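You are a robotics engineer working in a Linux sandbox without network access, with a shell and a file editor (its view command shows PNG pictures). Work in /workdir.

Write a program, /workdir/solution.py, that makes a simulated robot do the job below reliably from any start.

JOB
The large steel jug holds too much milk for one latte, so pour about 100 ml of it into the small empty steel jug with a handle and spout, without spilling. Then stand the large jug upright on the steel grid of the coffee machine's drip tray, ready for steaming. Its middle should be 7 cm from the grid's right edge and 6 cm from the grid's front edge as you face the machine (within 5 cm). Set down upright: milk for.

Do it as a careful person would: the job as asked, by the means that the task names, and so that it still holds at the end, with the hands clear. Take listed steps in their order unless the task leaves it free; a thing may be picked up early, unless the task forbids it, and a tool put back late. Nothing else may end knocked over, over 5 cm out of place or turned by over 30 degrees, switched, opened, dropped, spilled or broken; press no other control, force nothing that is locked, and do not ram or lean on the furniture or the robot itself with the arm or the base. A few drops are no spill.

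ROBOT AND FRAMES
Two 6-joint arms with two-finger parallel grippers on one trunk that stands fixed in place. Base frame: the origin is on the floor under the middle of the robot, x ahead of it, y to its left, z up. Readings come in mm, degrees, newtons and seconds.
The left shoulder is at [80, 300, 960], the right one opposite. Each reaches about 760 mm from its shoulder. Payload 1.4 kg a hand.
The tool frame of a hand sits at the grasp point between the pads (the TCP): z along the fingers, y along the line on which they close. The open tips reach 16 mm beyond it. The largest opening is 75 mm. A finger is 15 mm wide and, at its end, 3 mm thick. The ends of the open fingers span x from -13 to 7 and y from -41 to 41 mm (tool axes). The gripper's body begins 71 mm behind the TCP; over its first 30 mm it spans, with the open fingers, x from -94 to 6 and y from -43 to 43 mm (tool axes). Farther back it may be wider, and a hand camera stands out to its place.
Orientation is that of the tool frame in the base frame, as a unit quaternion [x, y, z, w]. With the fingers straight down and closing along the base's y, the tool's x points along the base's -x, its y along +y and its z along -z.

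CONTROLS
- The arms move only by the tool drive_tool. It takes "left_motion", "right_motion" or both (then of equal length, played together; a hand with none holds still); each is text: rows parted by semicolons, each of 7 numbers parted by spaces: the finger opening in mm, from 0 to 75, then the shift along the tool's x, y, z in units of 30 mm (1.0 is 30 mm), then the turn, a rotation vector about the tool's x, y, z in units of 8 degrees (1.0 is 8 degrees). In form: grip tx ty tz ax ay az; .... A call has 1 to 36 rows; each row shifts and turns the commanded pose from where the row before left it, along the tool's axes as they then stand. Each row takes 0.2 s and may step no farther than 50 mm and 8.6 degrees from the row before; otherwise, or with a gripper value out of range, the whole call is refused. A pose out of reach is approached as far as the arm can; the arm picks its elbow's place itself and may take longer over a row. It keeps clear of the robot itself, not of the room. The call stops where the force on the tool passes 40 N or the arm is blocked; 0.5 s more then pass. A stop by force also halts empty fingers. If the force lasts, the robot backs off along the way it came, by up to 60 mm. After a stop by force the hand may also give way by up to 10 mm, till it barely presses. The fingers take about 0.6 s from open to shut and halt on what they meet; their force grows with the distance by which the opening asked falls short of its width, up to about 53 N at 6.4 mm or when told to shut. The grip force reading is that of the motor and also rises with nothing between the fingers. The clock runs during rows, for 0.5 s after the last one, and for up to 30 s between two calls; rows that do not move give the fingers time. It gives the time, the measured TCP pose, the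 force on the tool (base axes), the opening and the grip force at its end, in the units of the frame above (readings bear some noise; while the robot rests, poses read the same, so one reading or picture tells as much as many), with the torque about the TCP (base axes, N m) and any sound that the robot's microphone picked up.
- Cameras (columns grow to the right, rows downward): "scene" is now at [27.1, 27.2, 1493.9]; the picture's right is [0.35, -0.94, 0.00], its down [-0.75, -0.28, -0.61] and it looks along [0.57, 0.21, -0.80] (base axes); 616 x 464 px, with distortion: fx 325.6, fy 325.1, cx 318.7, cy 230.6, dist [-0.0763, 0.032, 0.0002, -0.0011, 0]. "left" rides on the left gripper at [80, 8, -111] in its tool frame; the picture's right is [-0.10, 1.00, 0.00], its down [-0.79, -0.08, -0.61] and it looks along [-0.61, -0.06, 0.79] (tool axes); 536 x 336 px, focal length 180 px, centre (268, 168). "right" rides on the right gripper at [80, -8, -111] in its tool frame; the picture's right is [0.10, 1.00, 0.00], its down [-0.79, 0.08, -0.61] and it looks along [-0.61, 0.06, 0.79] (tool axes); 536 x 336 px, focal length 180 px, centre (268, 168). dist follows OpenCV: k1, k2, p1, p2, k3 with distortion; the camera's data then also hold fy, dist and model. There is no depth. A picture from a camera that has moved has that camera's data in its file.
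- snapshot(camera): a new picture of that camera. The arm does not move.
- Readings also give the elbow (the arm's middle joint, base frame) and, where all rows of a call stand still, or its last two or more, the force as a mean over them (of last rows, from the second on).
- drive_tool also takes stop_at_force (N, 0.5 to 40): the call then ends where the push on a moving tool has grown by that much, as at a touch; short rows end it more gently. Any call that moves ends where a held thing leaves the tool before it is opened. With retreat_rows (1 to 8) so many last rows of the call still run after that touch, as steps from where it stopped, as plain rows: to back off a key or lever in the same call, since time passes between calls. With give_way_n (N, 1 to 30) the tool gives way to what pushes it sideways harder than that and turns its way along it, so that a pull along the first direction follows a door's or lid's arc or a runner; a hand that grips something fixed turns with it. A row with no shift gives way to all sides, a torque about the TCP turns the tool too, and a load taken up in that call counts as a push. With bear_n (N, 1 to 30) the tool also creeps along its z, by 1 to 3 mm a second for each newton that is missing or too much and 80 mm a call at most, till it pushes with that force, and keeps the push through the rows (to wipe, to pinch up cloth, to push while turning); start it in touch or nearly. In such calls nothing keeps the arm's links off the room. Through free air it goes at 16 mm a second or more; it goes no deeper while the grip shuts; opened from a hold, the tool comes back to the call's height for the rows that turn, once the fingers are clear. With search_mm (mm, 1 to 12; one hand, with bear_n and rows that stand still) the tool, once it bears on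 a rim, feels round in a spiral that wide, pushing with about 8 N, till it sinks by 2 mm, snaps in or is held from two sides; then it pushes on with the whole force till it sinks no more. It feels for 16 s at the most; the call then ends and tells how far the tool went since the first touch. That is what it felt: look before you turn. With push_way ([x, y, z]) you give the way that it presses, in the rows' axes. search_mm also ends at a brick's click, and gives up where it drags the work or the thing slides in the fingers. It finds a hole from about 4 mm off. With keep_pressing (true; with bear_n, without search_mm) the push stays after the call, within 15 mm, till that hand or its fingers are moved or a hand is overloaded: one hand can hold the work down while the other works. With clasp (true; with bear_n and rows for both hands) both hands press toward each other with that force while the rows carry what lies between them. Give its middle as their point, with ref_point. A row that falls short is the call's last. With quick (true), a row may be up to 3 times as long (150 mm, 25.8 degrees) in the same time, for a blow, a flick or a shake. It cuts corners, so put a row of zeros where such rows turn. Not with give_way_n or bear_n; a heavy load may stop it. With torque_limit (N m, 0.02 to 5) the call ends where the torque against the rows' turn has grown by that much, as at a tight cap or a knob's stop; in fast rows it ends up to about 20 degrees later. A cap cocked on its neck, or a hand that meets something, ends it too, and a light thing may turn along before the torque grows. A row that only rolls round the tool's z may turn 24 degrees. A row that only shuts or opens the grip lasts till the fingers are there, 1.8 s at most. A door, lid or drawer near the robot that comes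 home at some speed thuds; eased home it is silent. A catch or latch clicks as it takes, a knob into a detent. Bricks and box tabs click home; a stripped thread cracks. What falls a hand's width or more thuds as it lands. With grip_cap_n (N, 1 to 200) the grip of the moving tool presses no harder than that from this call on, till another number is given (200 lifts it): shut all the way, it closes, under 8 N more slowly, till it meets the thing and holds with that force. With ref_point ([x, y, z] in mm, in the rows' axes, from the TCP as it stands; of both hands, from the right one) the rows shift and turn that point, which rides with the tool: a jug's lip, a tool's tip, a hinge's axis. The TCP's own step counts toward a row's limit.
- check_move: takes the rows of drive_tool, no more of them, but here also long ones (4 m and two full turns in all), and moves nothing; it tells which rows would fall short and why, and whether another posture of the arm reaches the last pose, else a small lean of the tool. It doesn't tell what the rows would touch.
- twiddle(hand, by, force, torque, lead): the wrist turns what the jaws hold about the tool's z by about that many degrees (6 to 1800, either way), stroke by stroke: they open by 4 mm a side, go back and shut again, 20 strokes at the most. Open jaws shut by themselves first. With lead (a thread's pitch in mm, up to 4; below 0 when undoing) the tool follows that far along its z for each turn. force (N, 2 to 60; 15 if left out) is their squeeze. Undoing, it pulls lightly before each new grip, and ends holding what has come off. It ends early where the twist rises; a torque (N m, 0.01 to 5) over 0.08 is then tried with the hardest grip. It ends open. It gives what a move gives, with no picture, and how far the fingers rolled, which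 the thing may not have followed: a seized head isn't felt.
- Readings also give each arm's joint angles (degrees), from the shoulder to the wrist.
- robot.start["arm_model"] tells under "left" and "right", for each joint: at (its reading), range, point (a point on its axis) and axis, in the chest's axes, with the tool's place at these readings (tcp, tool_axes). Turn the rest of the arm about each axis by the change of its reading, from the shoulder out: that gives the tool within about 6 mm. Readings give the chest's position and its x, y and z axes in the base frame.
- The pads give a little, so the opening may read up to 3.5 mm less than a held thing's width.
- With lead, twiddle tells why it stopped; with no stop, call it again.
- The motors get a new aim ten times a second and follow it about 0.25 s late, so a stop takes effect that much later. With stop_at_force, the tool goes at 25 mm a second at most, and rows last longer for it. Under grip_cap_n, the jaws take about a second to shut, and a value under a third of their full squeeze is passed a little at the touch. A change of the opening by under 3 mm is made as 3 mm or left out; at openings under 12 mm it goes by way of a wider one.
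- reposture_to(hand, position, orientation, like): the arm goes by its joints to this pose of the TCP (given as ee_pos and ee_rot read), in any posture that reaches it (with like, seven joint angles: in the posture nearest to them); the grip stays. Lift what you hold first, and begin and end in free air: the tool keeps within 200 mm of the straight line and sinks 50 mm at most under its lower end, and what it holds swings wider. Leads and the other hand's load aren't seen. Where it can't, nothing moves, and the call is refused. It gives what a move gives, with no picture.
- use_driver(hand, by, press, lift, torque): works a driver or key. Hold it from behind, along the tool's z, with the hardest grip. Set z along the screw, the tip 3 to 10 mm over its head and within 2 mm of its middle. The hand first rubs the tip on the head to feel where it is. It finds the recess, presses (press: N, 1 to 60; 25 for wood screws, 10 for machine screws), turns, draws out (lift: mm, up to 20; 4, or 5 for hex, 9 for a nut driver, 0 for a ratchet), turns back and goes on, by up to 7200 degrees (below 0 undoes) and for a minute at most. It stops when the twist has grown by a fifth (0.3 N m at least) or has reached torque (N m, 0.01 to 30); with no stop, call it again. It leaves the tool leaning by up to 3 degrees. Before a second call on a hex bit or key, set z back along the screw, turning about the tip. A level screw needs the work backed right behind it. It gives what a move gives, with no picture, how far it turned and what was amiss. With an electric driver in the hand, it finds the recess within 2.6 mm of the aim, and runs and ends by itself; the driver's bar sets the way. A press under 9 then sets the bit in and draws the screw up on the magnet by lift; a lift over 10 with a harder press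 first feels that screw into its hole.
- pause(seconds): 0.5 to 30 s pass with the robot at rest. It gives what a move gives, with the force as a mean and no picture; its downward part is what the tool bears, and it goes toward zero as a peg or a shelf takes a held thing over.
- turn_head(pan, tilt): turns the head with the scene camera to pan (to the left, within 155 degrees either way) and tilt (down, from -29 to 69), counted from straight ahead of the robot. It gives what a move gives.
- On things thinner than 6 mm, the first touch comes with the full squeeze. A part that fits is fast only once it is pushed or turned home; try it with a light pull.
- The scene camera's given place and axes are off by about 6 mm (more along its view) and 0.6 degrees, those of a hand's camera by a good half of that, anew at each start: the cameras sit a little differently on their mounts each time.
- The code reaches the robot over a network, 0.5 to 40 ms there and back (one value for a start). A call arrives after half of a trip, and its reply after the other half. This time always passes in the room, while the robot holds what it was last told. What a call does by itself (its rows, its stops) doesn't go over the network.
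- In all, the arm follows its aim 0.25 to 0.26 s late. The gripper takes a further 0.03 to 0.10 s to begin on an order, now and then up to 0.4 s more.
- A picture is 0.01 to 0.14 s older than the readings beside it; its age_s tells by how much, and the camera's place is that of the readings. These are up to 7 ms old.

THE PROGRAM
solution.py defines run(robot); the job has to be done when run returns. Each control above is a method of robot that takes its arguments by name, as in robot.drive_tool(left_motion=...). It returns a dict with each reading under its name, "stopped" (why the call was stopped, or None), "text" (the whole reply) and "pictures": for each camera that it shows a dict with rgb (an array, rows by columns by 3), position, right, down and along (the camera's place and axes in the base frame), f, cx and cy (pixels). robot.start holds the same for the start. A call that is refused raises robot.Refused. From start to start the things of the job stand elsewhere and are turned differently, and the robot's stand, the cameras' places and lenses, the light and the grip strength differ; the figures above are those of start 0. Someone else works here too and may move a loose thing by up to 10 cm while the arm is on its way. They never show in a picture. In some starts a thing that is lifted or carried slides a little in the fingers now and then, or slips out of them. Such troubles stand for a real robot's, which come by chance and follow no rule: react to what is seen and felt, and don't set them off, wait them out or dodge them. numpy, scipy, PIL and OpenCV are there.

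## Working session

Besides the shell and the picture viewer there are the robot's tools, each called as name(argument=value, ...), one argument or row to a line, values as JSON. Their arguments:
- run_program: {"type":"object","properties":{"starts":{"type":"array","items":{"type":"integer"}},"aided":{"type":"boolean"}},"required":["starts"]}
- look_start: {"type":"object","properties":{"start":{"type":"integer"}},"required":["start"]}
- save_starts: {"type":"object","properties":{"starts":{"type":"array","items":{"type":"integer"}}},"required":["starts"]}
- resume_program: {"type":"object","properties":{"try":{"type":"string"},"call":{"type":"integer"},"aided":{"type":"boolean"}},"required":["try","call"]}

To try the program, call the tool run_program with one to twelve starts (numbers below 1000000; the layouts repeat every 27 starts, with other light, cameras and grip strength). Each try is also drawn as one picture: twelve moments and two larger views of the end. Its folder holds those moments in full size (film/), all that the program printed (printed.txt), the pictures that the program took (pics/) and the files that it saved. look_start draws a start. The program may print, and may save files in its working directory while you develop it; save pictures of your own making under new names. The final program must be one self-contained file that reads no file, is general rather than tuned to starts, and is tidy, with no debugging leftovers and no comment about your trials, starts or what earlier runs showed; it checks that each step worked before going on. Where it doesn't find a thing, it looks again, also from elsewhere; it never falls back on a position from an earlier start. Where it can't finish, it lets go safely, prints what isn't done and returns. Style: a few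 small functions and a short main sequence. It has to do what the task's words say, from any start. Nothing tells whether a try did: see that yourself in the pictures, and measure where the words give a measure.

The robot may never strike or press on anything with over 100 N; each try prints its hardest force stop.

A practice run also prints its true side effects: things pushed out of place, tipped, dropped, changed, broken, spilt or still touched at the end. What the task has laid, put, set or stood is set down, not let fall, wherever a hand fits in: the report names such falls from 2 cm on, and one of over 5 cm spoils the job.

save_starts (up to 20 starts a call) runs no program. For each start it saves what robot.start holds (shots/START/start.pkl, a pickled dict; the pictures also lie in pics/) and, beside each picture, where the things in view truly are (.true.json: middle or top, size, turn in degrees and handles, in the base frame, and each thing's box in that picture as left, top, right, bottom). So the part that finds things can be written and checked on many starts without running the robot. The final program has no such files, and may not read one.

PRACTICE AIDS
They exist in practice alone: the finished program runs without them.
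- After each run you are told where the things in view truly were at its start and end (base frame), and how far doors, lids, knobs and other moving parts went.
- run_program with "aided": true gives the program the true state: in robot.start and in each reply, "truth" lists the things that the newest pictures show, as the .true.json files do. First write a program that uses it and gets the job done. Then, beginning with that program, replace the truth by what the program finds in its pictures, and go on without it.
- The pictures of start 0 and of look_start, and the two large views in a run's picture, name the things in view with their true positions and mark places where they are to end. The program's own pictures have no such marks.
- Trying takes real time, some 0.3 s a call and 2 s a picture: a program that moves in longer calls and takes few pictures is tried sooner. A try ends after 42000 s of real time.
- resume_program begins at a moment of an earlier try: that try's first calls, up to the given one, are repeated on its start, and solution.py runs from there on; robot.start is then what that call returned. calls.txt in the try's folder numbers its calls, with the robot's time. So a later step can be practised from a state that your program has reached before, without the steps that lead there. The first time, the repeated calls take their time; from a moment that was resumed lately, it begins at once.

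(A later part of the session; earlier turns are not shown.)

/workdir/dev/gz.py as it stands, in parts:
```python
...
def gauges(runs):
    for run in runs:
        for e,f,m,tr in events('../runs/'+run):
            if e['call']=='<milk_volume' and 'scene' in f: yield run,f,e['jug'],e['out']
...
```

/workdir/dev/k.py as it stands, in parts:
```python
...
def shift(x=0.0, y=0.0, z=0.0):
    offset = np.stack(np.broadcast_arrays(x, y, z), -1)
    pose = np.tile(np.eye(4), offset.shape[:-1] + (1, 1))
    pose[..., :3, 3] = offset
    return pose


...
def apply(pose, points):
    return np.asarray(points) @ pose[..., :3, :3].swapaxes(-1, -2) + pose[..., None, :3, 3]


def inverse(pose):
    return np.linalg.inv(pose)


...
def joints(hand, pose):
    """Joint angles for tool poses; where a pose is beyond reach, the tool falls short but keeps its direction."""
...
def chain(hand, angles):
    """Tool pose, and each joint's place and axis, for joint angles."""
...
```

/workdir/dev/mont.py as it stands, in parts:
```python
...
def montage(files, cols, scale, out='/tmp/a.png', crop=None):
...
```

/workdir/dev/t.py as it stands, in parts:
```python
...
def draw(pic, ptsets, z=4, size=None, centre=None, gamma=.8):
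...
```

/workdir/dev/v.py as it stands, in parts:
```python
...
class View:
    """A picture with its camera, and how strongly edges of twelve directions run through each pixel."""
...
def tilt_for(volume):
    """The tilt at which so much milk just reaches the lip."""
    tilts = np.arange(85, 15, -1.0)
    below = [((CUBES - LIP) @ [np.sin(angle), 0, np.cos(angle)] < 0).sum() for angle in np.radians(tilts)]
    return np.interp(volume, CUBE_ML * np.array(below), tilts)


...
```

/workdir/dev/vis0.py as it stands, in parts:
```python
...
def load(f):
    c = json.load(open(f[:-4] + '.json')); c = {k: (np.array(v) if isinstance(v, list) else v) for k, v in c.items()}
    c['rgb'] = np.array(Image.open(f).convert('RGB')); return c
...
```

run_program(
  starts=[9,15,16,17,18,20],
  aided=true,
)

```text
start 9: the program ran to its end; ended at 235 s after 89 calls; force stops 0; side effects: none; picture: runs/049_start9/film.png
truly, at the start (base frame, mm): milk jug middle [525.0, -37.0, 955.0], turned -20.0 degrees; small milk jug middle [560.0, 351.0, 945.0], turned -125.0 degrees; brewing spot top [792.0, 122.0, 961.0], turned -90.0 degrees; top coffee cabinet drawer middle [555.0, 100.0, 771.0], slid to 0.0 (shut 0.0, open 475.0)
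truly, at the end (base frame, mm): milk jug middle [787.0, 139.0, 1016.0], turned 116.0 degrees; small milk jug middle [560.0, 351.0, 945.0], turned -125.0 degrees
truly, parts that move: top coffee cabinet drawer slides from 0 (shut) to 475 (open) mm: 0 at the start, 0 to 0 on the way, 0 at the end; steam wand turns from 0 (shut) to 45 (open) degrees: -0 at the start, -0 to -0 on the way, -0 at the end; two-cup button slides from 0 (shut) to 2 (open) mm: -0 at the start, -0 to -0 on the way, -0 at the end; one-cup button slides from 0 (shut) to 2 (open) mm: -0 at the start, -0 to -0 on the way, -0 at the end; program button slides from 0 (shut) to 2 (open) mm: -0 at the start, -0 to -0 on the way, -0 at the end; steam dial turns from 0 (shut) to 60 (open) degrees: 0 at the start, 0 to 0 on the way, 0 at the end; dose dial turns from 0 (shut) to 60 (open) degrees: 60 at the start, 60 to 60 on the way, 60 at the end; grind button slides from 0 (shut) to 2 (open) mm: -0 at the start, -0 to -0 on the way, -0 at the end
Poured so far: 60 ml
Poured so far: 105 ml
Done: about 105 ml are poured, and the large jug stands on the grid.
no peek

start 15: the program ran to its end; ended at 236 s after 89 calls; force stops 0; side effects: none; picture: runs/049_start15/film.png
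truly, at the start (base frame, mm): milk jug middle [519.0, 92.0, 955.0], turned 0.0 degrees; small milk jug middle [566.0, 234.0, 945.0], turned 78.0 degrees; brewing spot top [792.0, 122.0, 961.0], turned -90.0 degrees; top coffee cabinet drawer middle [555.0, 100.0, 771.0], slid to 0.0 (shut 0.0, open 475.0)
truly, at the end (base frame, mm): milk jug middle [782.0, 139.0, 1016.0], turned 114.0 degrees; small milk jug middle [566.0, 234.0, 945.0], turned 78.0 degrees; brewing spot top [792.0, 122.0, 961.0], turned -90.0 degrees
truly, parts that move: top coffee cabinet drawer slides from 0 (shut) to 475 (open) mm: 0 at the start, 0 to 0 on the way, 0 at the end; steam wand turns from 0 (shut) to 45 (open) degrees: -0 at the start, -0 to -0 on the way, -0 at the end; two-cup button slides from 0 (shut) to 2 (open) mm: -0 at the start, -0 to -0 on the way, -0 at the end; one-cup button slides from 0 (shut) to 2 (open) mm: -0 at the start, -0 to -0 on the way, -0 at the end; program button slides from 0 (shut) to 2 (open) mm: -0 at the start, -0 to -0 on the way, -0 at the end; dose dial turns from 0 (shut) to 60 (open) degrees: 60 at the start, 60 to 60 on the way, 60 at the end; grind button slides from 0 (shut) to 2 (open) mm: -0 at the start, -0 to -0 on the way, -0 at the end; power button slides from 0 (shut) to 2 (open) mm: -0 at the start, -0 to -0 on the way, -0 at the end
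Poured so far: 47 ml
Poured so far: 118 ml
Done: about 118 ml are poured, and the large jug stands on the grid.
no peek

start 16: the program ran to its end; ended at 279 s after 106 calls; force stops 0; side effects: none; picture: runs/049_start16/film.png
truly, at the start (base frame, mm): milk jug middle [514.0, 15.0, 955.0], turned 45.0 degrees; small milk jug middle [499.0, 161.0, 945.0], turned -160.0 degrees; brewing spot top [792.0, 122.0, 961.0], turned -90.0 degrees; top coffee cabinet drawer middle [555.0, 100.0, 771.0], slid to 0.0 (shut 0.0, open 475.0)
truly, at the end (base frame, mm): milk jug middle [777.0, 133.0, 1016.0], turned 113.0 degrees; small milk jug middle [499.0, 161.0, 945.0], turned -160.0 degrees
truly, parts that move: top coffee cabinet drawer slides from 0 (shut) to 475 (open) mm: 0 at the start, 0 to 0 on the way, 0 at the end; steam wand turns from 0 (shut) to 45 (open) degrees: -0 at the start, -0 to -0 on the way, -0 at the end; two-cup button slides from 0 (shut) to 2 (open) mm: -0 at the start, -0 to -0 on the way, -0 at the end; one-cup button slides from 0 (shut) to 2 (open) mm: -0 at the start, -0 to -0 on the way, -0 at the end; program button slides from 0 (shut) to 2 (open) mm: -0 at the start, -0 to -0 on the way, -0 at the end; steam dial turns from 0 (shut) to 60 (open) degrees: 0 at the start, 0 to 0 on the way, 0 at the end; dose dial turns from 0 (shut) to 60 (open) degrees: 60 at the start, 60 to 60 on the way, 60 at the end; grind button slides from 0 (shut) to 2 (open) mm: -0 at the start, -0 to -0 on the way, -0 at the end
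Poured so far: 57 ml
Poured so far: 91 ml
Done: about 91 ml are poured, and the large jug stands on the grid.
no peek

start 17: the program ran to its end; ended at 252 s after 94 calls; force stops 0; side effects: none; picture: runs/049_start17/film.png
truly, at the start (base frame, mm): milk jug middle [597.0, 36.0, 955.0], turned -2.0 degrees; small milk jug middle [440.0, 304.0, 945.0], turned 3.0 degrees; brewing spot top [792.0, 122.0, 961.0], turned -90.0 degrees; top coffee cabinet drawer middle [555.0, 100.0, 771.0], slid to 0.0 (shut 0.0, open 475.0)
truly, at the end (base frame, mm): milk jug middle [779.0, 142.0, 1016.0], turned 127.0 degrees; small milk jug middle [440.0, 304.0, 945.0], turned 3.0 degrees; grind button middle [746.0, 224.0, 1168.0], slid to -0.0 (shut 0.0, open 2.0); power button middle [752.0, 224.0, 1192.0], slid to -0.0 (shut 0.0, open 2.0); dose dial middle [743.0, 181.0, 1176.0], turned to 60.0 degrees (shut 0.0, open 60.0); tumbler middle [735.0, 410.0, 946.0], turned -90.0 degrees; program button middle [749.0, 136.0, 1180.0], slid to -0.0 (shut 0.0, open 2.0); drip tray middle [774.0, 181.0, 935.0], turned -90.0 degrees; dosing cup middle [807.0, 251.0, 1001.0], turned -90.0 degrees; one-cup button middle [749.0, 105.0, 1180.0], slid to -0.0 (shut 0.0, open 2.0); drip grid middle [791.0, 181.0, 959.0], turned -90.0 degrees; two-cup button middle [749.0, 74.0, 1180.0], slid to -0.0 (shut 0.0, open 2.0); steam wand middle [757.0, 53.0, 1097.0], turned to -0.0 degrees (shut 0.0, open 45.0); top coffee cabinet drawer middle [555.0, 100.0, 771.0], slid to 0.0 (shut 0.0, open 475.0); espresso machine middle [871.0, 181.0, 1080.0], turned -90.0 degrees; bean hopper middle [885.0, 241.0, 1279.0], turned -90.0 degrees
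truly, parts that move: top coffee cabinet drawer slides from 0 (shut) to 475 (open) mm: 0 at the start, 0 to 0 on the way, 0 at the end; steam wand turns from 0 (shut) to 45 (open) degrees: -0 at the start, -0 to -0 on the way, -0 at the end; two-cup button slides from 0 (shut) to 2 (open) mm: -0 at the start, -0 to -0 on the way, -0 at the end; one-cup button slides from 0 (shut) to 2 (open) mm: -0 at the start, -0 to -0 on the way, -0 at the end; program button slides from 0 (shut) to 2 (open) mm: -0 at the start, -0 to -0 on the way, -0 at the end; steam dial turns from 0 (shut) to 60 (open) degrees: 0 at the start, 0 to 0 on the way, 0 at the end; dose dial turns from 0 (shut) to 60 (open) degrees: 60 at the start, 60 to 60 on the way, 60 at the end; grind button slides from 0 (shut) to 2 (open) mm: -0 at the start, -0 to -0 on the way, -0 at the end
Poured so far: 51 ml
Poured so far: 90 ml
Done: about 90 ml are poured, and the large jug stands on the grid.
PEEK 0.32 67 0.068

start 18: the program ran to its end; ended at 289 s after 108 calls; force stops 0; side effects: none; picture: runs/049_start18/film.png
truly, at the start (base frame, mm): milk jug middle [447.0, 44.0, 955.0], turned 136.0 degrees; small milk jug middle [515.0, 317.0, 945.0], turned 97.0 degrees; brewing spot top [792.0, 122.0, 961.0], turned -90.0 degrees; top coffee cabinet drawer middle [555.0, 100.0, 771.0], slid to 0.0 (shut 0.0, open 475.0)
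truly, at the end (base frame, mm): milk jug middle [781.0, 137.0, 1016.0], turned 123.0 degrees; small milk jug middle [515.0, 317.0, 945.0], turned 97.0 degrees
truly, parts that move: top coffee cabinet drawer slides from 0 (shut) to 475 (open) mm: 0 at the start, 0 to 0 on the way, 0 at the end; steam wand turns from 0 (shut) to 45 (open) degrees: -0 at the start, -0 to -0 on the way, -0 at the end; two-cup button slides from 0 (shut) to 2 (open) mm: -0 at the start, -0 to -0 on the way, -0 at the end; one-cup button slides from 0 (shut) to 2 (open) mm: -0 at the start, -0 to -0 on the way, -0 at the end; program button slides from 0 (shut) to 2 (open) mm: -0 at the start, -0 to -0 on the way, -0 at the end; dose dial turns from 0 (shut) to 60 (open) degrees: 60 at the start, 60 to 60 on the way, 60 at the end; grind button slides from 0 (shut) to 2 (open) mm: -0 at the start, -0 to -0 on the way, -0 at the end; power button slides from 0 (shut) to 2 (open) mm: -0 at the start, -0 to -0 on the way, -0 at the end
Poured so far: 52 ml
Poured so far: 87 ml
Poured so far: 114 ml
Done: about 114 ml are poured, and the large jug stands on the grid.
no peek

start 20: the program ran to its end; ended at 301 s after 113 calls; force stops 0; side effects: none; picture: runs/049_start20/film.png
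truly, at the start (base frame, mm): milk jug middle [554.0, -156.0, 955.0], turned -96.0 degrees; small milk jug middle [581.0, 183.0, 945.0], turned -154.0 degrees; brewing spot top [792.0, 72.0, 961.0], turned -90.0 degrees; top coffee cabinet drawer middle [555.0, 50.0, 771.0], slid to 0.0 (shut 0.0, open 475.0); tumbler middle [735.0, 360.0, 946.0], turned -90.0 degrees
truly, at the end (base frame, mm): milk jug middle [781.0, 92.0, 1016.0], turned 109.0 degrees; small milk jug middle [581.0, 183.0, 945.0], turned -154.0 degrees
truly, parts that move: top coffee cabinet drawer slides from 0 (shut) to 475 (open) mm: 0 at the start, 0 to 0 on the way, 0 at the end; steam wand turns from 0 (shut) to 45 (open) degrees: -0 at the start, -0 to -0 on the way, -0 at the end; two-cup button slides from 0 (shut) to 2 (open) mm: -0 at the start, -0 to -0 on the way, -0 at the end; one-cup button slides from 0 (shut) to 2 (open) mm: -0 at the start, -0 to -0 on the way, -0 at the end; program button slides from 0 (shut) to 2 (open) mm: -0 at the start, -0 to -0 on the way, -0 at the end; steam dial turns from 0 (shut) to 60 (open) degrees: 0 at the start, 0 to 0 on the way, 0 at the end; dose dial turns from 0 (shut) to 60 (open) degrees: 60 at the start, 60 to 60 on the way, 60 at the end; grind button slides from 0 (shut) to 2 (open) mm: -0 at the start, -0 to -0 on the way, -0 at the end
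Poured so far: 58 ml
Poured so far: 95 ml
Done: about 95 ml are poured, and the large jug stands on the grid.
no peek
```

```bash
cd /workdir/dev; cat lg.py; cat > po.py <<'E'
import sys,pickle,glob
from j import *
np.set_printoptions(suppress=True, linewidth=200, precision=1)
for d in sys.argv[1:]:
    try: L=pickle.load(open(d+'/log.pkl','rb'))
    except Exception as e: continue
    print(d.split('/')[-1])
    vol=None; intip=False; tool=None; bias={}
    for e in L:
        c=e['call']
        if c=='<calibrate': bias[e['hand']]=e['bias']
        if c=='<find': tool=e['tool']
        if c=='<milk_volume':
            v=e['out'][0]
            print('   vol %.1f (c %.3f) tilt_for %.1f'%(v,e['out'][1],tilt_for(v)), '' if vol is None else 'd=%.1f'%(vol-v)); vol=v
        if c=='>tip': intip=True; tl=[]
        if c=='drive_tool' and intip and tool is not None:
            h='left' if 'left_motion' in e['kw'] else 'right'
            r=e['r']; P=shift(*r[h+'_ee_pos']); P[:3,:3]=Rotation.from_quat(r[h+'_ee_rot']).as_matrix()
            a=joints(h,P); T=chain(h,a+bias.get(h,0))[0]@inverse(chain(h,a)[0])@P
            J=T@inverse(tool); tl.append((np.degrees(np.arccos(J[2,2])),len(e['kw'][h+'_motion'].split(';'))))
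        if c=='<tip':
            intip=False; print('   tip ready %.1f steepest %.1f after %.1f'%tuple(e['args']),h,'read:',' '.join('%.1f(%d)'%t for t in tl))
E
python po.py ../runs/049* ../runs/037* ../runs/047* ../runs/048*
```

```text
from t import *
import sys
def events(run):
    L=pickle.load(open(run+'/log.pkl','rb')); fs=sorted(f for f in glob.glob(run+'/pics/*.png') if not os.path.basename(f).startswith('000')); k=-1; last=None; inside=0; tr=None
    for e in L:
        c=e['call']
        if c=='snapshot': k+=1; tr=e['r'].get('truth')
        elif 'r' in e and 'left_ee_pos' in e['r']: last=e['r']
        if c=='>find_jugs': inside=1
        if c=='<find_jugs': inside=0
        if inside: continue
        yield e,(fs[k] if k>=0 else None),last,tr
def tj(tr,name='milk jug'):
    t=[t for t in tr or [] if t['name']==name]
    return f"true {t[0]['centre']} {t[0]['yaw']} {t[0]['tilt']}" if t else ''
def cen(J): return f"{apply(J,[[10.5,0,55]])[0].round()} {yaw_of(J):.0f} {np.degrees(np.arccos(min(1,J[2,2]/np.linalg.norm(J[:3,2])))):.1f}"
if __name__=='__main__':
  for run in sys.argv[1:]:
    print('==',run); G={}
    for e,f,m,tr in events('../runs/'+run):
        c=e['call']; n=f and os.path.basename(f)[:5]
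        if c=='<fit' and e['shape']!='machine_outline': print(n,e['shape'][:4],f"m {e['match']:.2f} d",(mid(e['pose'])-mid(e['guess'])).round(),rv(inverse(e['guess'])@e['pose']).round(),cen(e['pose']),tj(tr) if e['shape'][0]=='b' else '')
        if c=='<find_jugs': print(n,'survey',[f'{cen(J)} m {s:.2f}' for J,s in e['out']],tj(tr))
        if c=='<calibrate': print('   bias',e['hand'],e['bias'],cen(e['jug']),tj(tr))
        if c=='<milk_volume': print(n,'MILK %.0f %.3f'%e['out'])
        if c=='<plan_grasp': print('plan %.1f'%e['risk'],e['grasp'],e['station'] is not None and cen(e['station']))
        if c=='<tip': print('tip',np.round(e['args'],1),'reached %.1f'%e['reached'])
        if c in('>set_down','>stand_on_grid','>stand_aside'): print(c)
        if c=='drive_tool':
            r=e['r']; h=[k for k in e['kw'] if 'motion' in k][0][:-7]
            if r['stopped'] or any('reach' in k or 'sound' in k for k in r): print('STOP',r['clock'],r['stopped'],[(k,r[k]) for k in r if 'reach' in k or 'sound' in k],r[h+'_ee_pos'],r[h+'_joint angles'])
            rows=e['kw'][h+'_motion'].split(';')
            g=float(rows[0].split()[0])
            if g!=G.get(h,42): G[h]=g; print('shut' if g==0 else 'open',r['clock'],r[h+'_opening'],tj(r.get('truth')))
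049_start15
   vol 217.4 (c 0.178) tilt_for 49.4 
   tip ready 44.4 steepest 59.6 after 162.4 left read: 24.9(9) 25.2(17) 2.3(11) 0.1(2) 44.0(21) 44.0(8) 44.6(2) 58.9(34) 1.1(23)
   vol 170.2 (c 0.185) tilt_for 53.7 d=47.2
   tip ready 48.7 steepest 64.9 after 117.4 left read: 24.5(9) 25.1(18) 2.0(11) 0.5(2) 48.5(23) 48.7(6) 64.5(36) 0.7(24)
   vol 99.4 (c 0.177) tilt_for 60.9 d=70.8
049_start16
   vol 218.7 (c 0.130) tilt_for 49.3 
   tip ready 44.3 steepest 59.5 after 163.7 left read: 24.5(9) 24.3(15) 1.4(11) 0.4(2) 44.2(21) 44.2(7) 59.3(34) 0.6(23)
   vol 161.2 (c 0.128) tilt_for 54.5 d=57.5
   tip ready 49.3 steepest 63.8 after 118.7 left read: 24.1(9) 24.2(14) 1.4(11) 0.4(2) 49.1(23) 49.2(6) 63.6(34) 0.3(24)
   vol 127.4 (c 0.131) tilt_for 57.9 d=33.8
049_start17
   vol 236.1 (c 0.146) tilt_for 47.8 
   tip ready 42.8 steepest 57.9 after 181.1 left read: 22.6(9) 22.2(21) 1.1(11) 0.1(2) 42.4(21) 42.6(8) 57.1(34) 0.3(23)
   vol 185.6 (c 0.213) tilt_for 52.3 d=50.5
   tip ready 47.3 steepest 62.6 after 136.1 left read: 22.5(9) 22.7(22) 1.3(11) 0.2(2) 47.2(22) 46.7(7) 61.5(35) 0.4(24)
   vol 145.7 (c 0.193) tilt_for 56.0 d=39.9
   vol 122.2 (c 0.068) tilt_for 58.4 d=23.5
049_start18
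   vol 233.7 (c 0.136) tilt_for 48.0 
   tip ready 43.0 steepest 58.1 after 178.7 left read: 22.5(9) 22.3(19) 0.8(11) 0.2(2) 42.5(21) 43.0(7) 56.5(34) 0.2(23)
   vol 181.8 (c 0.153) tilt_for 52.6 d=51.9
   tip ready 47.6 steepest 62.7 after 133.7 left read: 23.3(9) 22.9(19) 1.5(11) 0.3(2) 47.1(23) 47.4(6) 61.3(34) 0.3(24)
   vol 147.0 (c 0.133) tilt_for 55.9 d=34.8
   tip ready 50.9 steepest 64.1 after 133.7 left read: 23.3(9) 22.5(19) 1.4(11) 0.1(2) 50.3(24) 50.5(6) 51.0(2) 63.9(32) 0.7(24)
   vol 119.5 (c 0.136) tilt_for 58.7 d=27.5
049_start20
   vol 232.4 (c 0.203) tilt_for 48.1 
   tip ready 43.1 steepest 58.2 after 177.4 left read: 24.8(9) 23.7(14) 2.1(11) 0.4(2) 43.4(21) 43.4(8) 43.4(2) 57.9(34) 0.4(23)
   vol 174.1 (c 0.185) tilt_for 53.3 d=58.3
   tip ready 48.0 steepest 62.3 after 132.4 left read: 24.4(9) 24.1(13) 1.6(11) 0.3(2) 48.0(23) 48.1(7) 48.0(2) 62.1(33) 0.2(23)
   vol 137.9 (c 0.192) tilt_for 56.8 d=36.2
049_start9
   vol 225.0 (c 0.149) tilt_for 48.8 
   tip ready 43.8 steepest 58.9 after 170.0 left read: 24.1(9) 23.5(17) 1.6(11) 0.8(2) 43.7(21) 43.6(8) 58.7(34) 0.4(23)
   vol 165.1 (c 0.173) tilt_for 54.1 d=59.9
   tip ready 48.7 steepest 62.9 after 125.0 left read: 24.4(9) 23.6(18) 1.5(11) 0.4(2) 48.7(23) 48.6(7) 62.9(33) 0.4(23)
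   vol 119.5 (c 0.175) tilt_for 58.7 d=45.5
037_start10
   vol 239.9 (c 0.183) tilt_for 47.5 
   tip ready 42.5 steepest 57.5 after 184.9 left read: 2.4(19) 2.3(2) 1.5(2) 0.6(2) 41.7(20) 41.9(9) 56.4(34) 0.3(23)
   vol 198.4 (c 0.199) tilt_for 51.1 d=41.5
   tip ready 46.1 steepest 63.0 after 139.9 left read: 2.4(20) 1.8(2) 1.7(2) 0.5(2) 45.2(22) 45.7(2) 46.0(8) 46.3(2) 62.8(36) 62.8(1) 1.0(24)
   vol 147.0 (c 0.187) tilt_for 55.9 d=51.4
037_start3
   vol 275.4 (c 0.109) tilt_for 44.1 
   tip ready 39.1 steepest 54.4 after 220.4 left read: 1.2(14) 1.0(2) 38.6(19) 38.5(9) 53.9(35) 0.6(22)
   vol 223.7 (c 0.131) tilt_for 48.9 d=51.6
   tip ready 43.9 steepest 58.7 after 175.4 left read: 1.0(14) 1.1(2) 42.9(21) 43.3(7) 57.8(34) 0.9(22)
   vol 188.2 (c 0.138) tilt_for 52.0 d=35.6
   tip ready 47.0 steepest 60.0 after 175.4 left read: 1.1(14) 0.8(2) 46.1(22) 46.1(7) 46.7(2) 60.1(32) 0.2(23)
   vol 162.5 (c 0.164) tilt_for 54.4 d=25.7
   vol 218.7 (c 0.170) tilt_for 49.3 d=-56.2
037_start5
   vol 255.8 (c 0.133) tilt_for 46.1 
   tip ready 41.1 steepest 56.1 after 200.8 left read: 1.1(20) 0.2(2) 40.4(20) 40.2(7) 54.8(34) 0.4(22)
   vol 218.7 (c 0.163) tilt_for 49.3 d=37.1
   tip ready 44.3 steepest 61.8 after 155.8 left read: 0.8(21) 43.3(21) 44.3(2) 44.2(7) 61.6(36) 61.6(1) 0.2(23)
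   vol 161.2 (c 0.165) tilt_for 54.5 d=57.5
   vol 418.3 (c 0.030) tilt_for 24.0 d=-257.1
037_start7
   vol 183.0 (c 0.159) tilt_for 52.5 
   tip ready 47.5 steepest 63.0 after 128.0 left read: 1.7(18) 0.5(2) 0.1(2) 47.0(22) 47.1(6) 47.6(2) 62.6(35) 0.8(24)
   vol 119.5 (c 0.147) tilt_for 58.7 d=63.5
   tip ready 52.8 steepest 67.2 after 83.0 left read: 1.6(17) 1.0(2) 52.1(25) 52.0(6) 53.1(2) 66.7(34) 0.4(25)
   vol 84.5 (c 0.154) tilt_for 62.7 d=35.0
037_start8
037_start9
   vol 221.2 (c 0.161) tilt_for 49.1 
   tip ready 44.1 steepest 59.2 after 166.2 left read: 1.7(18) 0.5(2) 43.8(21) 44.2(2) 44.3(8) 58.0(34) 0.8(23)
047_start8
   vol 217.4 (c 0.149) tilt_for 49.4 
   tip ready 44.4 steepest 59.6 after 162.4 right read: 22.2(9) 22.7(21) 1.8(11) 45.7(21) 44.5(2) 44.5(9) 44.5(2) 59.7(34) 1.1(23)
   vol 165.1 (c 0.119) tilt_for 54.1 d=52.4
   tip ready 49.1 steepest 64.4 after 117.4 right read: 22.5(9) 22.7(21) 1.5(11) 0.5(2) 49.5(23) 49.7(8) 48.6(2) 64.3(35) 0.1(25)
   vol 124.8 (c 0.099) tilt_for 58.2 d=40.3
048_start10
   vol 247.3 (c 0.168) tilt_for 46.8 
   tip ready 41.8 steepest 56.9 after 192.3 left read: 23.1(9) 23.1(20) 0.8(11) 42.7(20) 41.9(2) 41.6(9) 56.6(34) 0.0(22)
   vol 209.8 (c 0.168) tilt_for 50.1 d=37.4
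   tip ready 45.1 steepest 62.6 after 147.3 left read: 23.3(9) 22.9(21) 1.1(11) 0.5(2) 45.2(22) 44.9(8) 62.5(36) 62.5(1) 0.2(23)
   vol 156.1 (c 0.145) tilt_for 55.0 d=53.8
   vol 163.8 (c 0.149) tilt_for 54.3 d=-7.7
```

```bash
cd /workdir; ls runs; ls runs/049_start17/pics | tail -20
```

```text
003_start0
004_start14
005_start0
006_start0
006_start1
006_start10
006_start11
006_start2
006_start3
006_start4
006_start5
006_start6
006_start7
006_start8
006_start9
007_start22
008_start22
008_start3
009_start22
010_start22
011_start3
012_start3
013_start1
013_start22
013_start3
014_start1
014_start12
014_start14
014_start6
015_start0
015_start11
015_start13
015_start2
015_start4
015_start5
016_start11
017_start11
018_start11
019_start11
020_start11
021_start11
022_start11
023_start11
024_start22
025_start11
026_start11
027_start11
028_start11
029_start0
030_start11
031_start11
032_start11
033_start11
034_start11
035_start11
036_start11
037_start10
037_start3
037_start5
037_start7
037_start8
037_start9
038_start8
039_start10
040_start11
041_start19
041_start22
041_start6
042_start22
042_start6
043_start22
043_start6
044_start22
045_start6
046_start6
047_start8
048_start10
049_start15
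049_start16
049_start17
049_start18
049_start20
049_start9
056_scene.json
056_scene.png
062_scene.json
062_scene.png
064_scene.json
064_scene.png
076_scene.json
076_scene.png
082_scene.json
082_scene.png
084_scene.json
084_scene.png
094_scene.json
094_scene.png
100_scene.json
100_scene.png
113_scene.json
113_scene.png
116_left.json
116_left.png
```

```bash
cd /workdir/dev; python lg.py 049_start15; cat t.py | head -40; cat gz.py | head -30
```

```text
== 049_start15
006_s survey ['[558. 235. 945.] 75 0.0 m 0.44', '[515.  94. 955.] 2 0.0 m 0.44'] true [519.0, 92.0, 955.0] 0.0 0
plan 6.9 11 [430.  98. 955.] 24 0.0
009_r jug_ m 0.41 d [1. 0. 9.] [0. 1. 0.] [516.  94. 964.] 2 0.7 
009_r jug_ m 0.42 d [ 3.  2. 28.] [-0.  1.  0.] [518.  96. 962.] 2 1.4 
009_r jug_ m 0.41 d [  1.   0. -11.] [0. 1. 0.] [516.  94. 964.] 2 0.7 
   bias right [ 0.   0.2  0.1 -0.  -0.  -1.4] [520.  94. 958.] 2 1.0 true [519.0, 92.0, 955.0] 0.0 0
011_r jug_ m 0.38 d [-3. -7.  2.] [ 1. -0.  0.] [517.  88. 965.] 3 1.0 
011_r jug_ m 0.37 d [-3. -7.  7.] [ 0. -1.  0.] [517.  88. 965.] 2 0.6 
011_r jug_ m 0.38 d [-3. -7. -3.] [ 1. -1.  0.] [517.  88. 965.] 3 1.0 
   bias right [ 0.   0.3  0.2  0.1  0.  -1.6] [517.  87. 958.] 3 0.3 true [519.0, 92.0, 955.0] 0.0 0
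shut 37.4 2.9 true [521.0, 93.0, 955.0] 3.0 0
>set_down
open 50.7 41.9 true [437.0, 102.0, 955.0] 23.0 0
033_s survey ['[557. 235. 945.] 75 0.0 m 0.44', '[431. 100. 955.] 21 0.0 m 0.43'] true [435.0, 99.0, 955.0] 20.0 0
plan 5.4 1 False
037_l jug_ m 0.42 d [-8.  3.  4.] [ 1. -0. -3.] [424. 103. 959.] 18 1.5 
037_l jug_ m 0.42 d [-7.  2. 24.] [ 2. -1. -3.] [424. 103. 959.] 18 1.6 
037_l jug_ m 0.42 d [ -8.   3. -16.] [ 1. -0. -3.] [424. 103. 959.] 18 1.5 
   bias left [ 0.   0.1  0.1  0.1 -0.   0.1] [423. 103. 958.] 18 1.5 true [435.0, 99.0, 955.0] 20.0 0
039_l jug_ m 0.34 d [-3.  6.  1.] [-0. -0.  0.] [420. 109. 960.] 18 1.5 
039_l jug_ m 0.34 d [-3.  6.  6.] [ 0. -0.  1.] [420. 109. 960.] 18 1.6 
039_l jug_ m 0.34 d [-3.  6. -4.] [-0. -0.  1.] [420. 109. 960.] 18 1.4 
   bias left [ 0.   0.2  0.2  0.  -0.   0.2] [419. 109. 958.] 18 1.3 true [435.0, 99.0, 955.0] 20.0 0
shut 92.8 2.7 true [436.0, 95.0, 955.0] 16.0 1
055_s bare m 0.50 d [ 1. -7. -7.] [-0. -0. -2.] [ 274.    3. 1144.] 10 1.7 true [273.0, 3.0, 1150.0] 9.0 1
055_s MILK 217 0.178
061_s smal m 0.43 d [ 1. -1.  0.] [ 0.  0. -0.] [558. 233. 945.] 75 0.0 
061_s bare m 0.39 d [ 4. 12. -2.] [0. 0. 2.] [ 605.  288. 1071.] 50 0.1 true [612.0, 286.0, 1074.0] 51.0 0
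063_s smal m 0.43 d [ 1. -2.  0.] [0. 0. 1.] [558. 233. 945.] 76 0.0 
063_s bare m 0.41 d [ 9.  4. -0.] [ 0. -0. -1.] [ 623.  292. 1060.] 45 44.0 true [620.0, 287.0, 1070.0] 48.0 44
tip [ 44.4  59.6 162.4] reached 59.6
076_s bare m 0.52 d [-17. -18.  -4.] [-0. -0.  1.] [ 257.   -8. 1144.] 13 0.9 true [258.0, -8.0, 1148.0] 13.0 1
076_s MILK 170 0.185
082_s smal m 0.40 d [ 2. -0.  0.] [0. 0. 1.] [559. 234. 945.] 76 0.0 
082_s bare m 0.36 d [ 3.  9. -1.] [ 0. -0.  1.] [ 604.  287. 1074.] 49 0.5 true [612.0, 285.0, 1076.0] 49.0 1
084_s smal m 0.40 d [ 1. -1.  0.] [0. 0. 1.] [558. 233. 945.] 77 0.0 
084_s bare m 0.32 d [-5. -6. -1.] [-0.  0. -1.] [ 608.  284. 1053.] 45 48.5 true [619.0, 285.0, 1051.0] 47.0 48
tip [ 48.7  64.9 117.4] reached 64.9
094_s bare m 0.51 d [-5. -7. -3.] [0. 0. 2.] [ 268.    2. 1145.] 14 1.4 true [267.0, 2.0, 1148.0] 13.0 1
094_s MILK 99 0.177
>stand_on_grid
100_s bare m 0.43 d [ 3. 19. -1.] [-0.  0. -6.] [ 634.  159. 1085.] 90 1.2 true [644.0, 160.0, 1085.0] 95.0 2
>set_down
open 225.2 41.7 true [782.0, 139.0, 1016.0] 114.0 0
112_s jug_ m 0.36 d [-3.  8.  0.] [0. 0. 3.] [ 776.  140. 1016.] 111 0.0 
from v import *
from dbg import *
import json, glob, os
from PIL import Image
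from mont import montage
def load(f):
    c = json.load(open(f[:-4] + '.json')); c = {k: (np.array(v) if isinstance(v, list) else v) for k, v in c.items()}
    c['rgb'] = np.array(Image.open(f).convert('RGB')); return c
def rd(r, h):
    T = shift(*r[h + '_ee_pos']); T[:3, :3] = Rotation.from_quat(r[h + '_ee_rot']).as_matrix(); return T
def shots(run):
    """(picture file, snapshot reply, last move reply)"""
    L = pickle.load(open(run + '/log.pkl', 'rb')); fs = sorted(f for f in glob.glob(run + '/pics/*.png') if not os.path.basename(f).startswith('000')); out = []; last = None
    for e in L:
        if e['call'] == 'snapshot': out.append((fs[len(out)], e['r'], last))
        elif 'left_ee_pos' in e['r']: last = e['r']
    return out
def draw(pic, ptsets, z=4, size=None, centre=None, gamma=.8):
    us = [project(pic, p) for p in ptsets]; u = np.vstack(us)
    if size is None: size = int((u.max(0) - u.min(0)).max() + 24)
    c = (((u.min(0) + u.max(0)) / 2 if centre is None else np.array(centre)) - size / 2).astype(int)
    if z > 20: z = z / size
    im = np.array(Image.fromarray(pic['rgb']).crop((*c, *(c + size))).point(lambda v: 255 * (v / 255) ** gamma).resize((int(size * z), int(size * z)), Image.BICUBIC))
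    for uu, col in zip(us, [(255, 0, 0), (0, 255, 0), (0, 120, 255), (255, 255, 0)] * 5):
        for q in (uu - c + .5) * z - .5: cv2.circle(im, tuple(int(a) for a in q * 8), 9, col, -1, cv2.LINE_AA, 3)
    return im
def rv(A): return np.degrees(Rotation.from_matrix(A[:3, :3]).as_rotvec())
def mid(J): return apply(J, [[0, 0, 70.]])[0]
def project(pic, p):
    v = View.__new__(View); v.picture = pic; v.eye = np.array(pic['position'], float); return np.stack(v.pixels(p), -1)
def ol(view, shape, T): return apply(T, shape(view.eye_in(T))[0])
def yaw_of(T): return np.degrees(np.arctan2(T[1, 0], T[0, 0]))
def truth(s): return dict(truth=json.load(open(f'/workdir/shots/{s % 27}/pics/000_scene.true.json'))['things'])
from lg import *
def gauges(runs):
    for run in runs:
        for e,f,m,tr in events('../runs/'+run):
            if e['call']=='<milk_volume' and 'scene' in f: yield run,f,e['jug'],e['out']
def unwrap(v,jug,levels,span=60):
    eye=v.eye_in(jug); around=np.degrees(np.arctan2(-eye[1],-eye[0]))+np.linspace(-span,span,121)
    edge=ring(wall_radius(levels[:,None])-1,around,levels[:,None]); edge[...,2]-=edge[...,:2]@jug[2,:2]
    u,w=v.pixels(apply(jug,edge))
    return np.dstack([map_coordinates(v.picture['rgb'][...,c].astype(float),[w,u],order=3) for c in range(3)])
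def vol(level): return CUBE_ML*((level-CUBES[:,2])/2+.5).clip(0,1).sum()
if __name__=='__main__':
    ims=[]; levels=np.arange(95,5,-.4)
    for run,f,J,out in gauges(sys.argv[1:]):
        v=View(load(f)); U=unwrap(v,J,levels)[:,::-1]
        lo,hi=np.percentile(U[:150],[2,99]); im=cv2.resize(((U-lo)/(hi-lo)*235+10).clip(0,255).astype(np.uint8),(196,225))
        V=np.array([vol(l) for l in levels]); r=np.abs(V-out[0]).argmin(); im[r,:14]=(255,0,0); im[r,-14:]=(255,0,0)
        cv2.putText(im,f'{run[:3]}/{run[9:]} {out[0]:.0f} {out[1]:.2f}',(2,12),0,.45,(255,0,0),1); ims.append(im)
    montage(ims,8,1)
```

```bash
cd /workdir/dev; python gz.py 049_start15 049_start16 049_start17 049_start18 049_start9 049_start20; cp /tmp/a.png /tmp/b.png; python - <<'E'
from gz import *
ims=[]
for run,f,J,out in gauges(['049_start15']):
    p=load(f); v=View(p); ims.append(draw(p,[apply(J,[[0,0,105.],[0,0,0]])],z=4,size=110))
p=load('../runs/049_start17/pics/116_left.png'); ims.append(cv2.resize(p['rgb'][:,100:436],(440,440)))
montage(ims,4,1)
E
```

```text
(no output)
```

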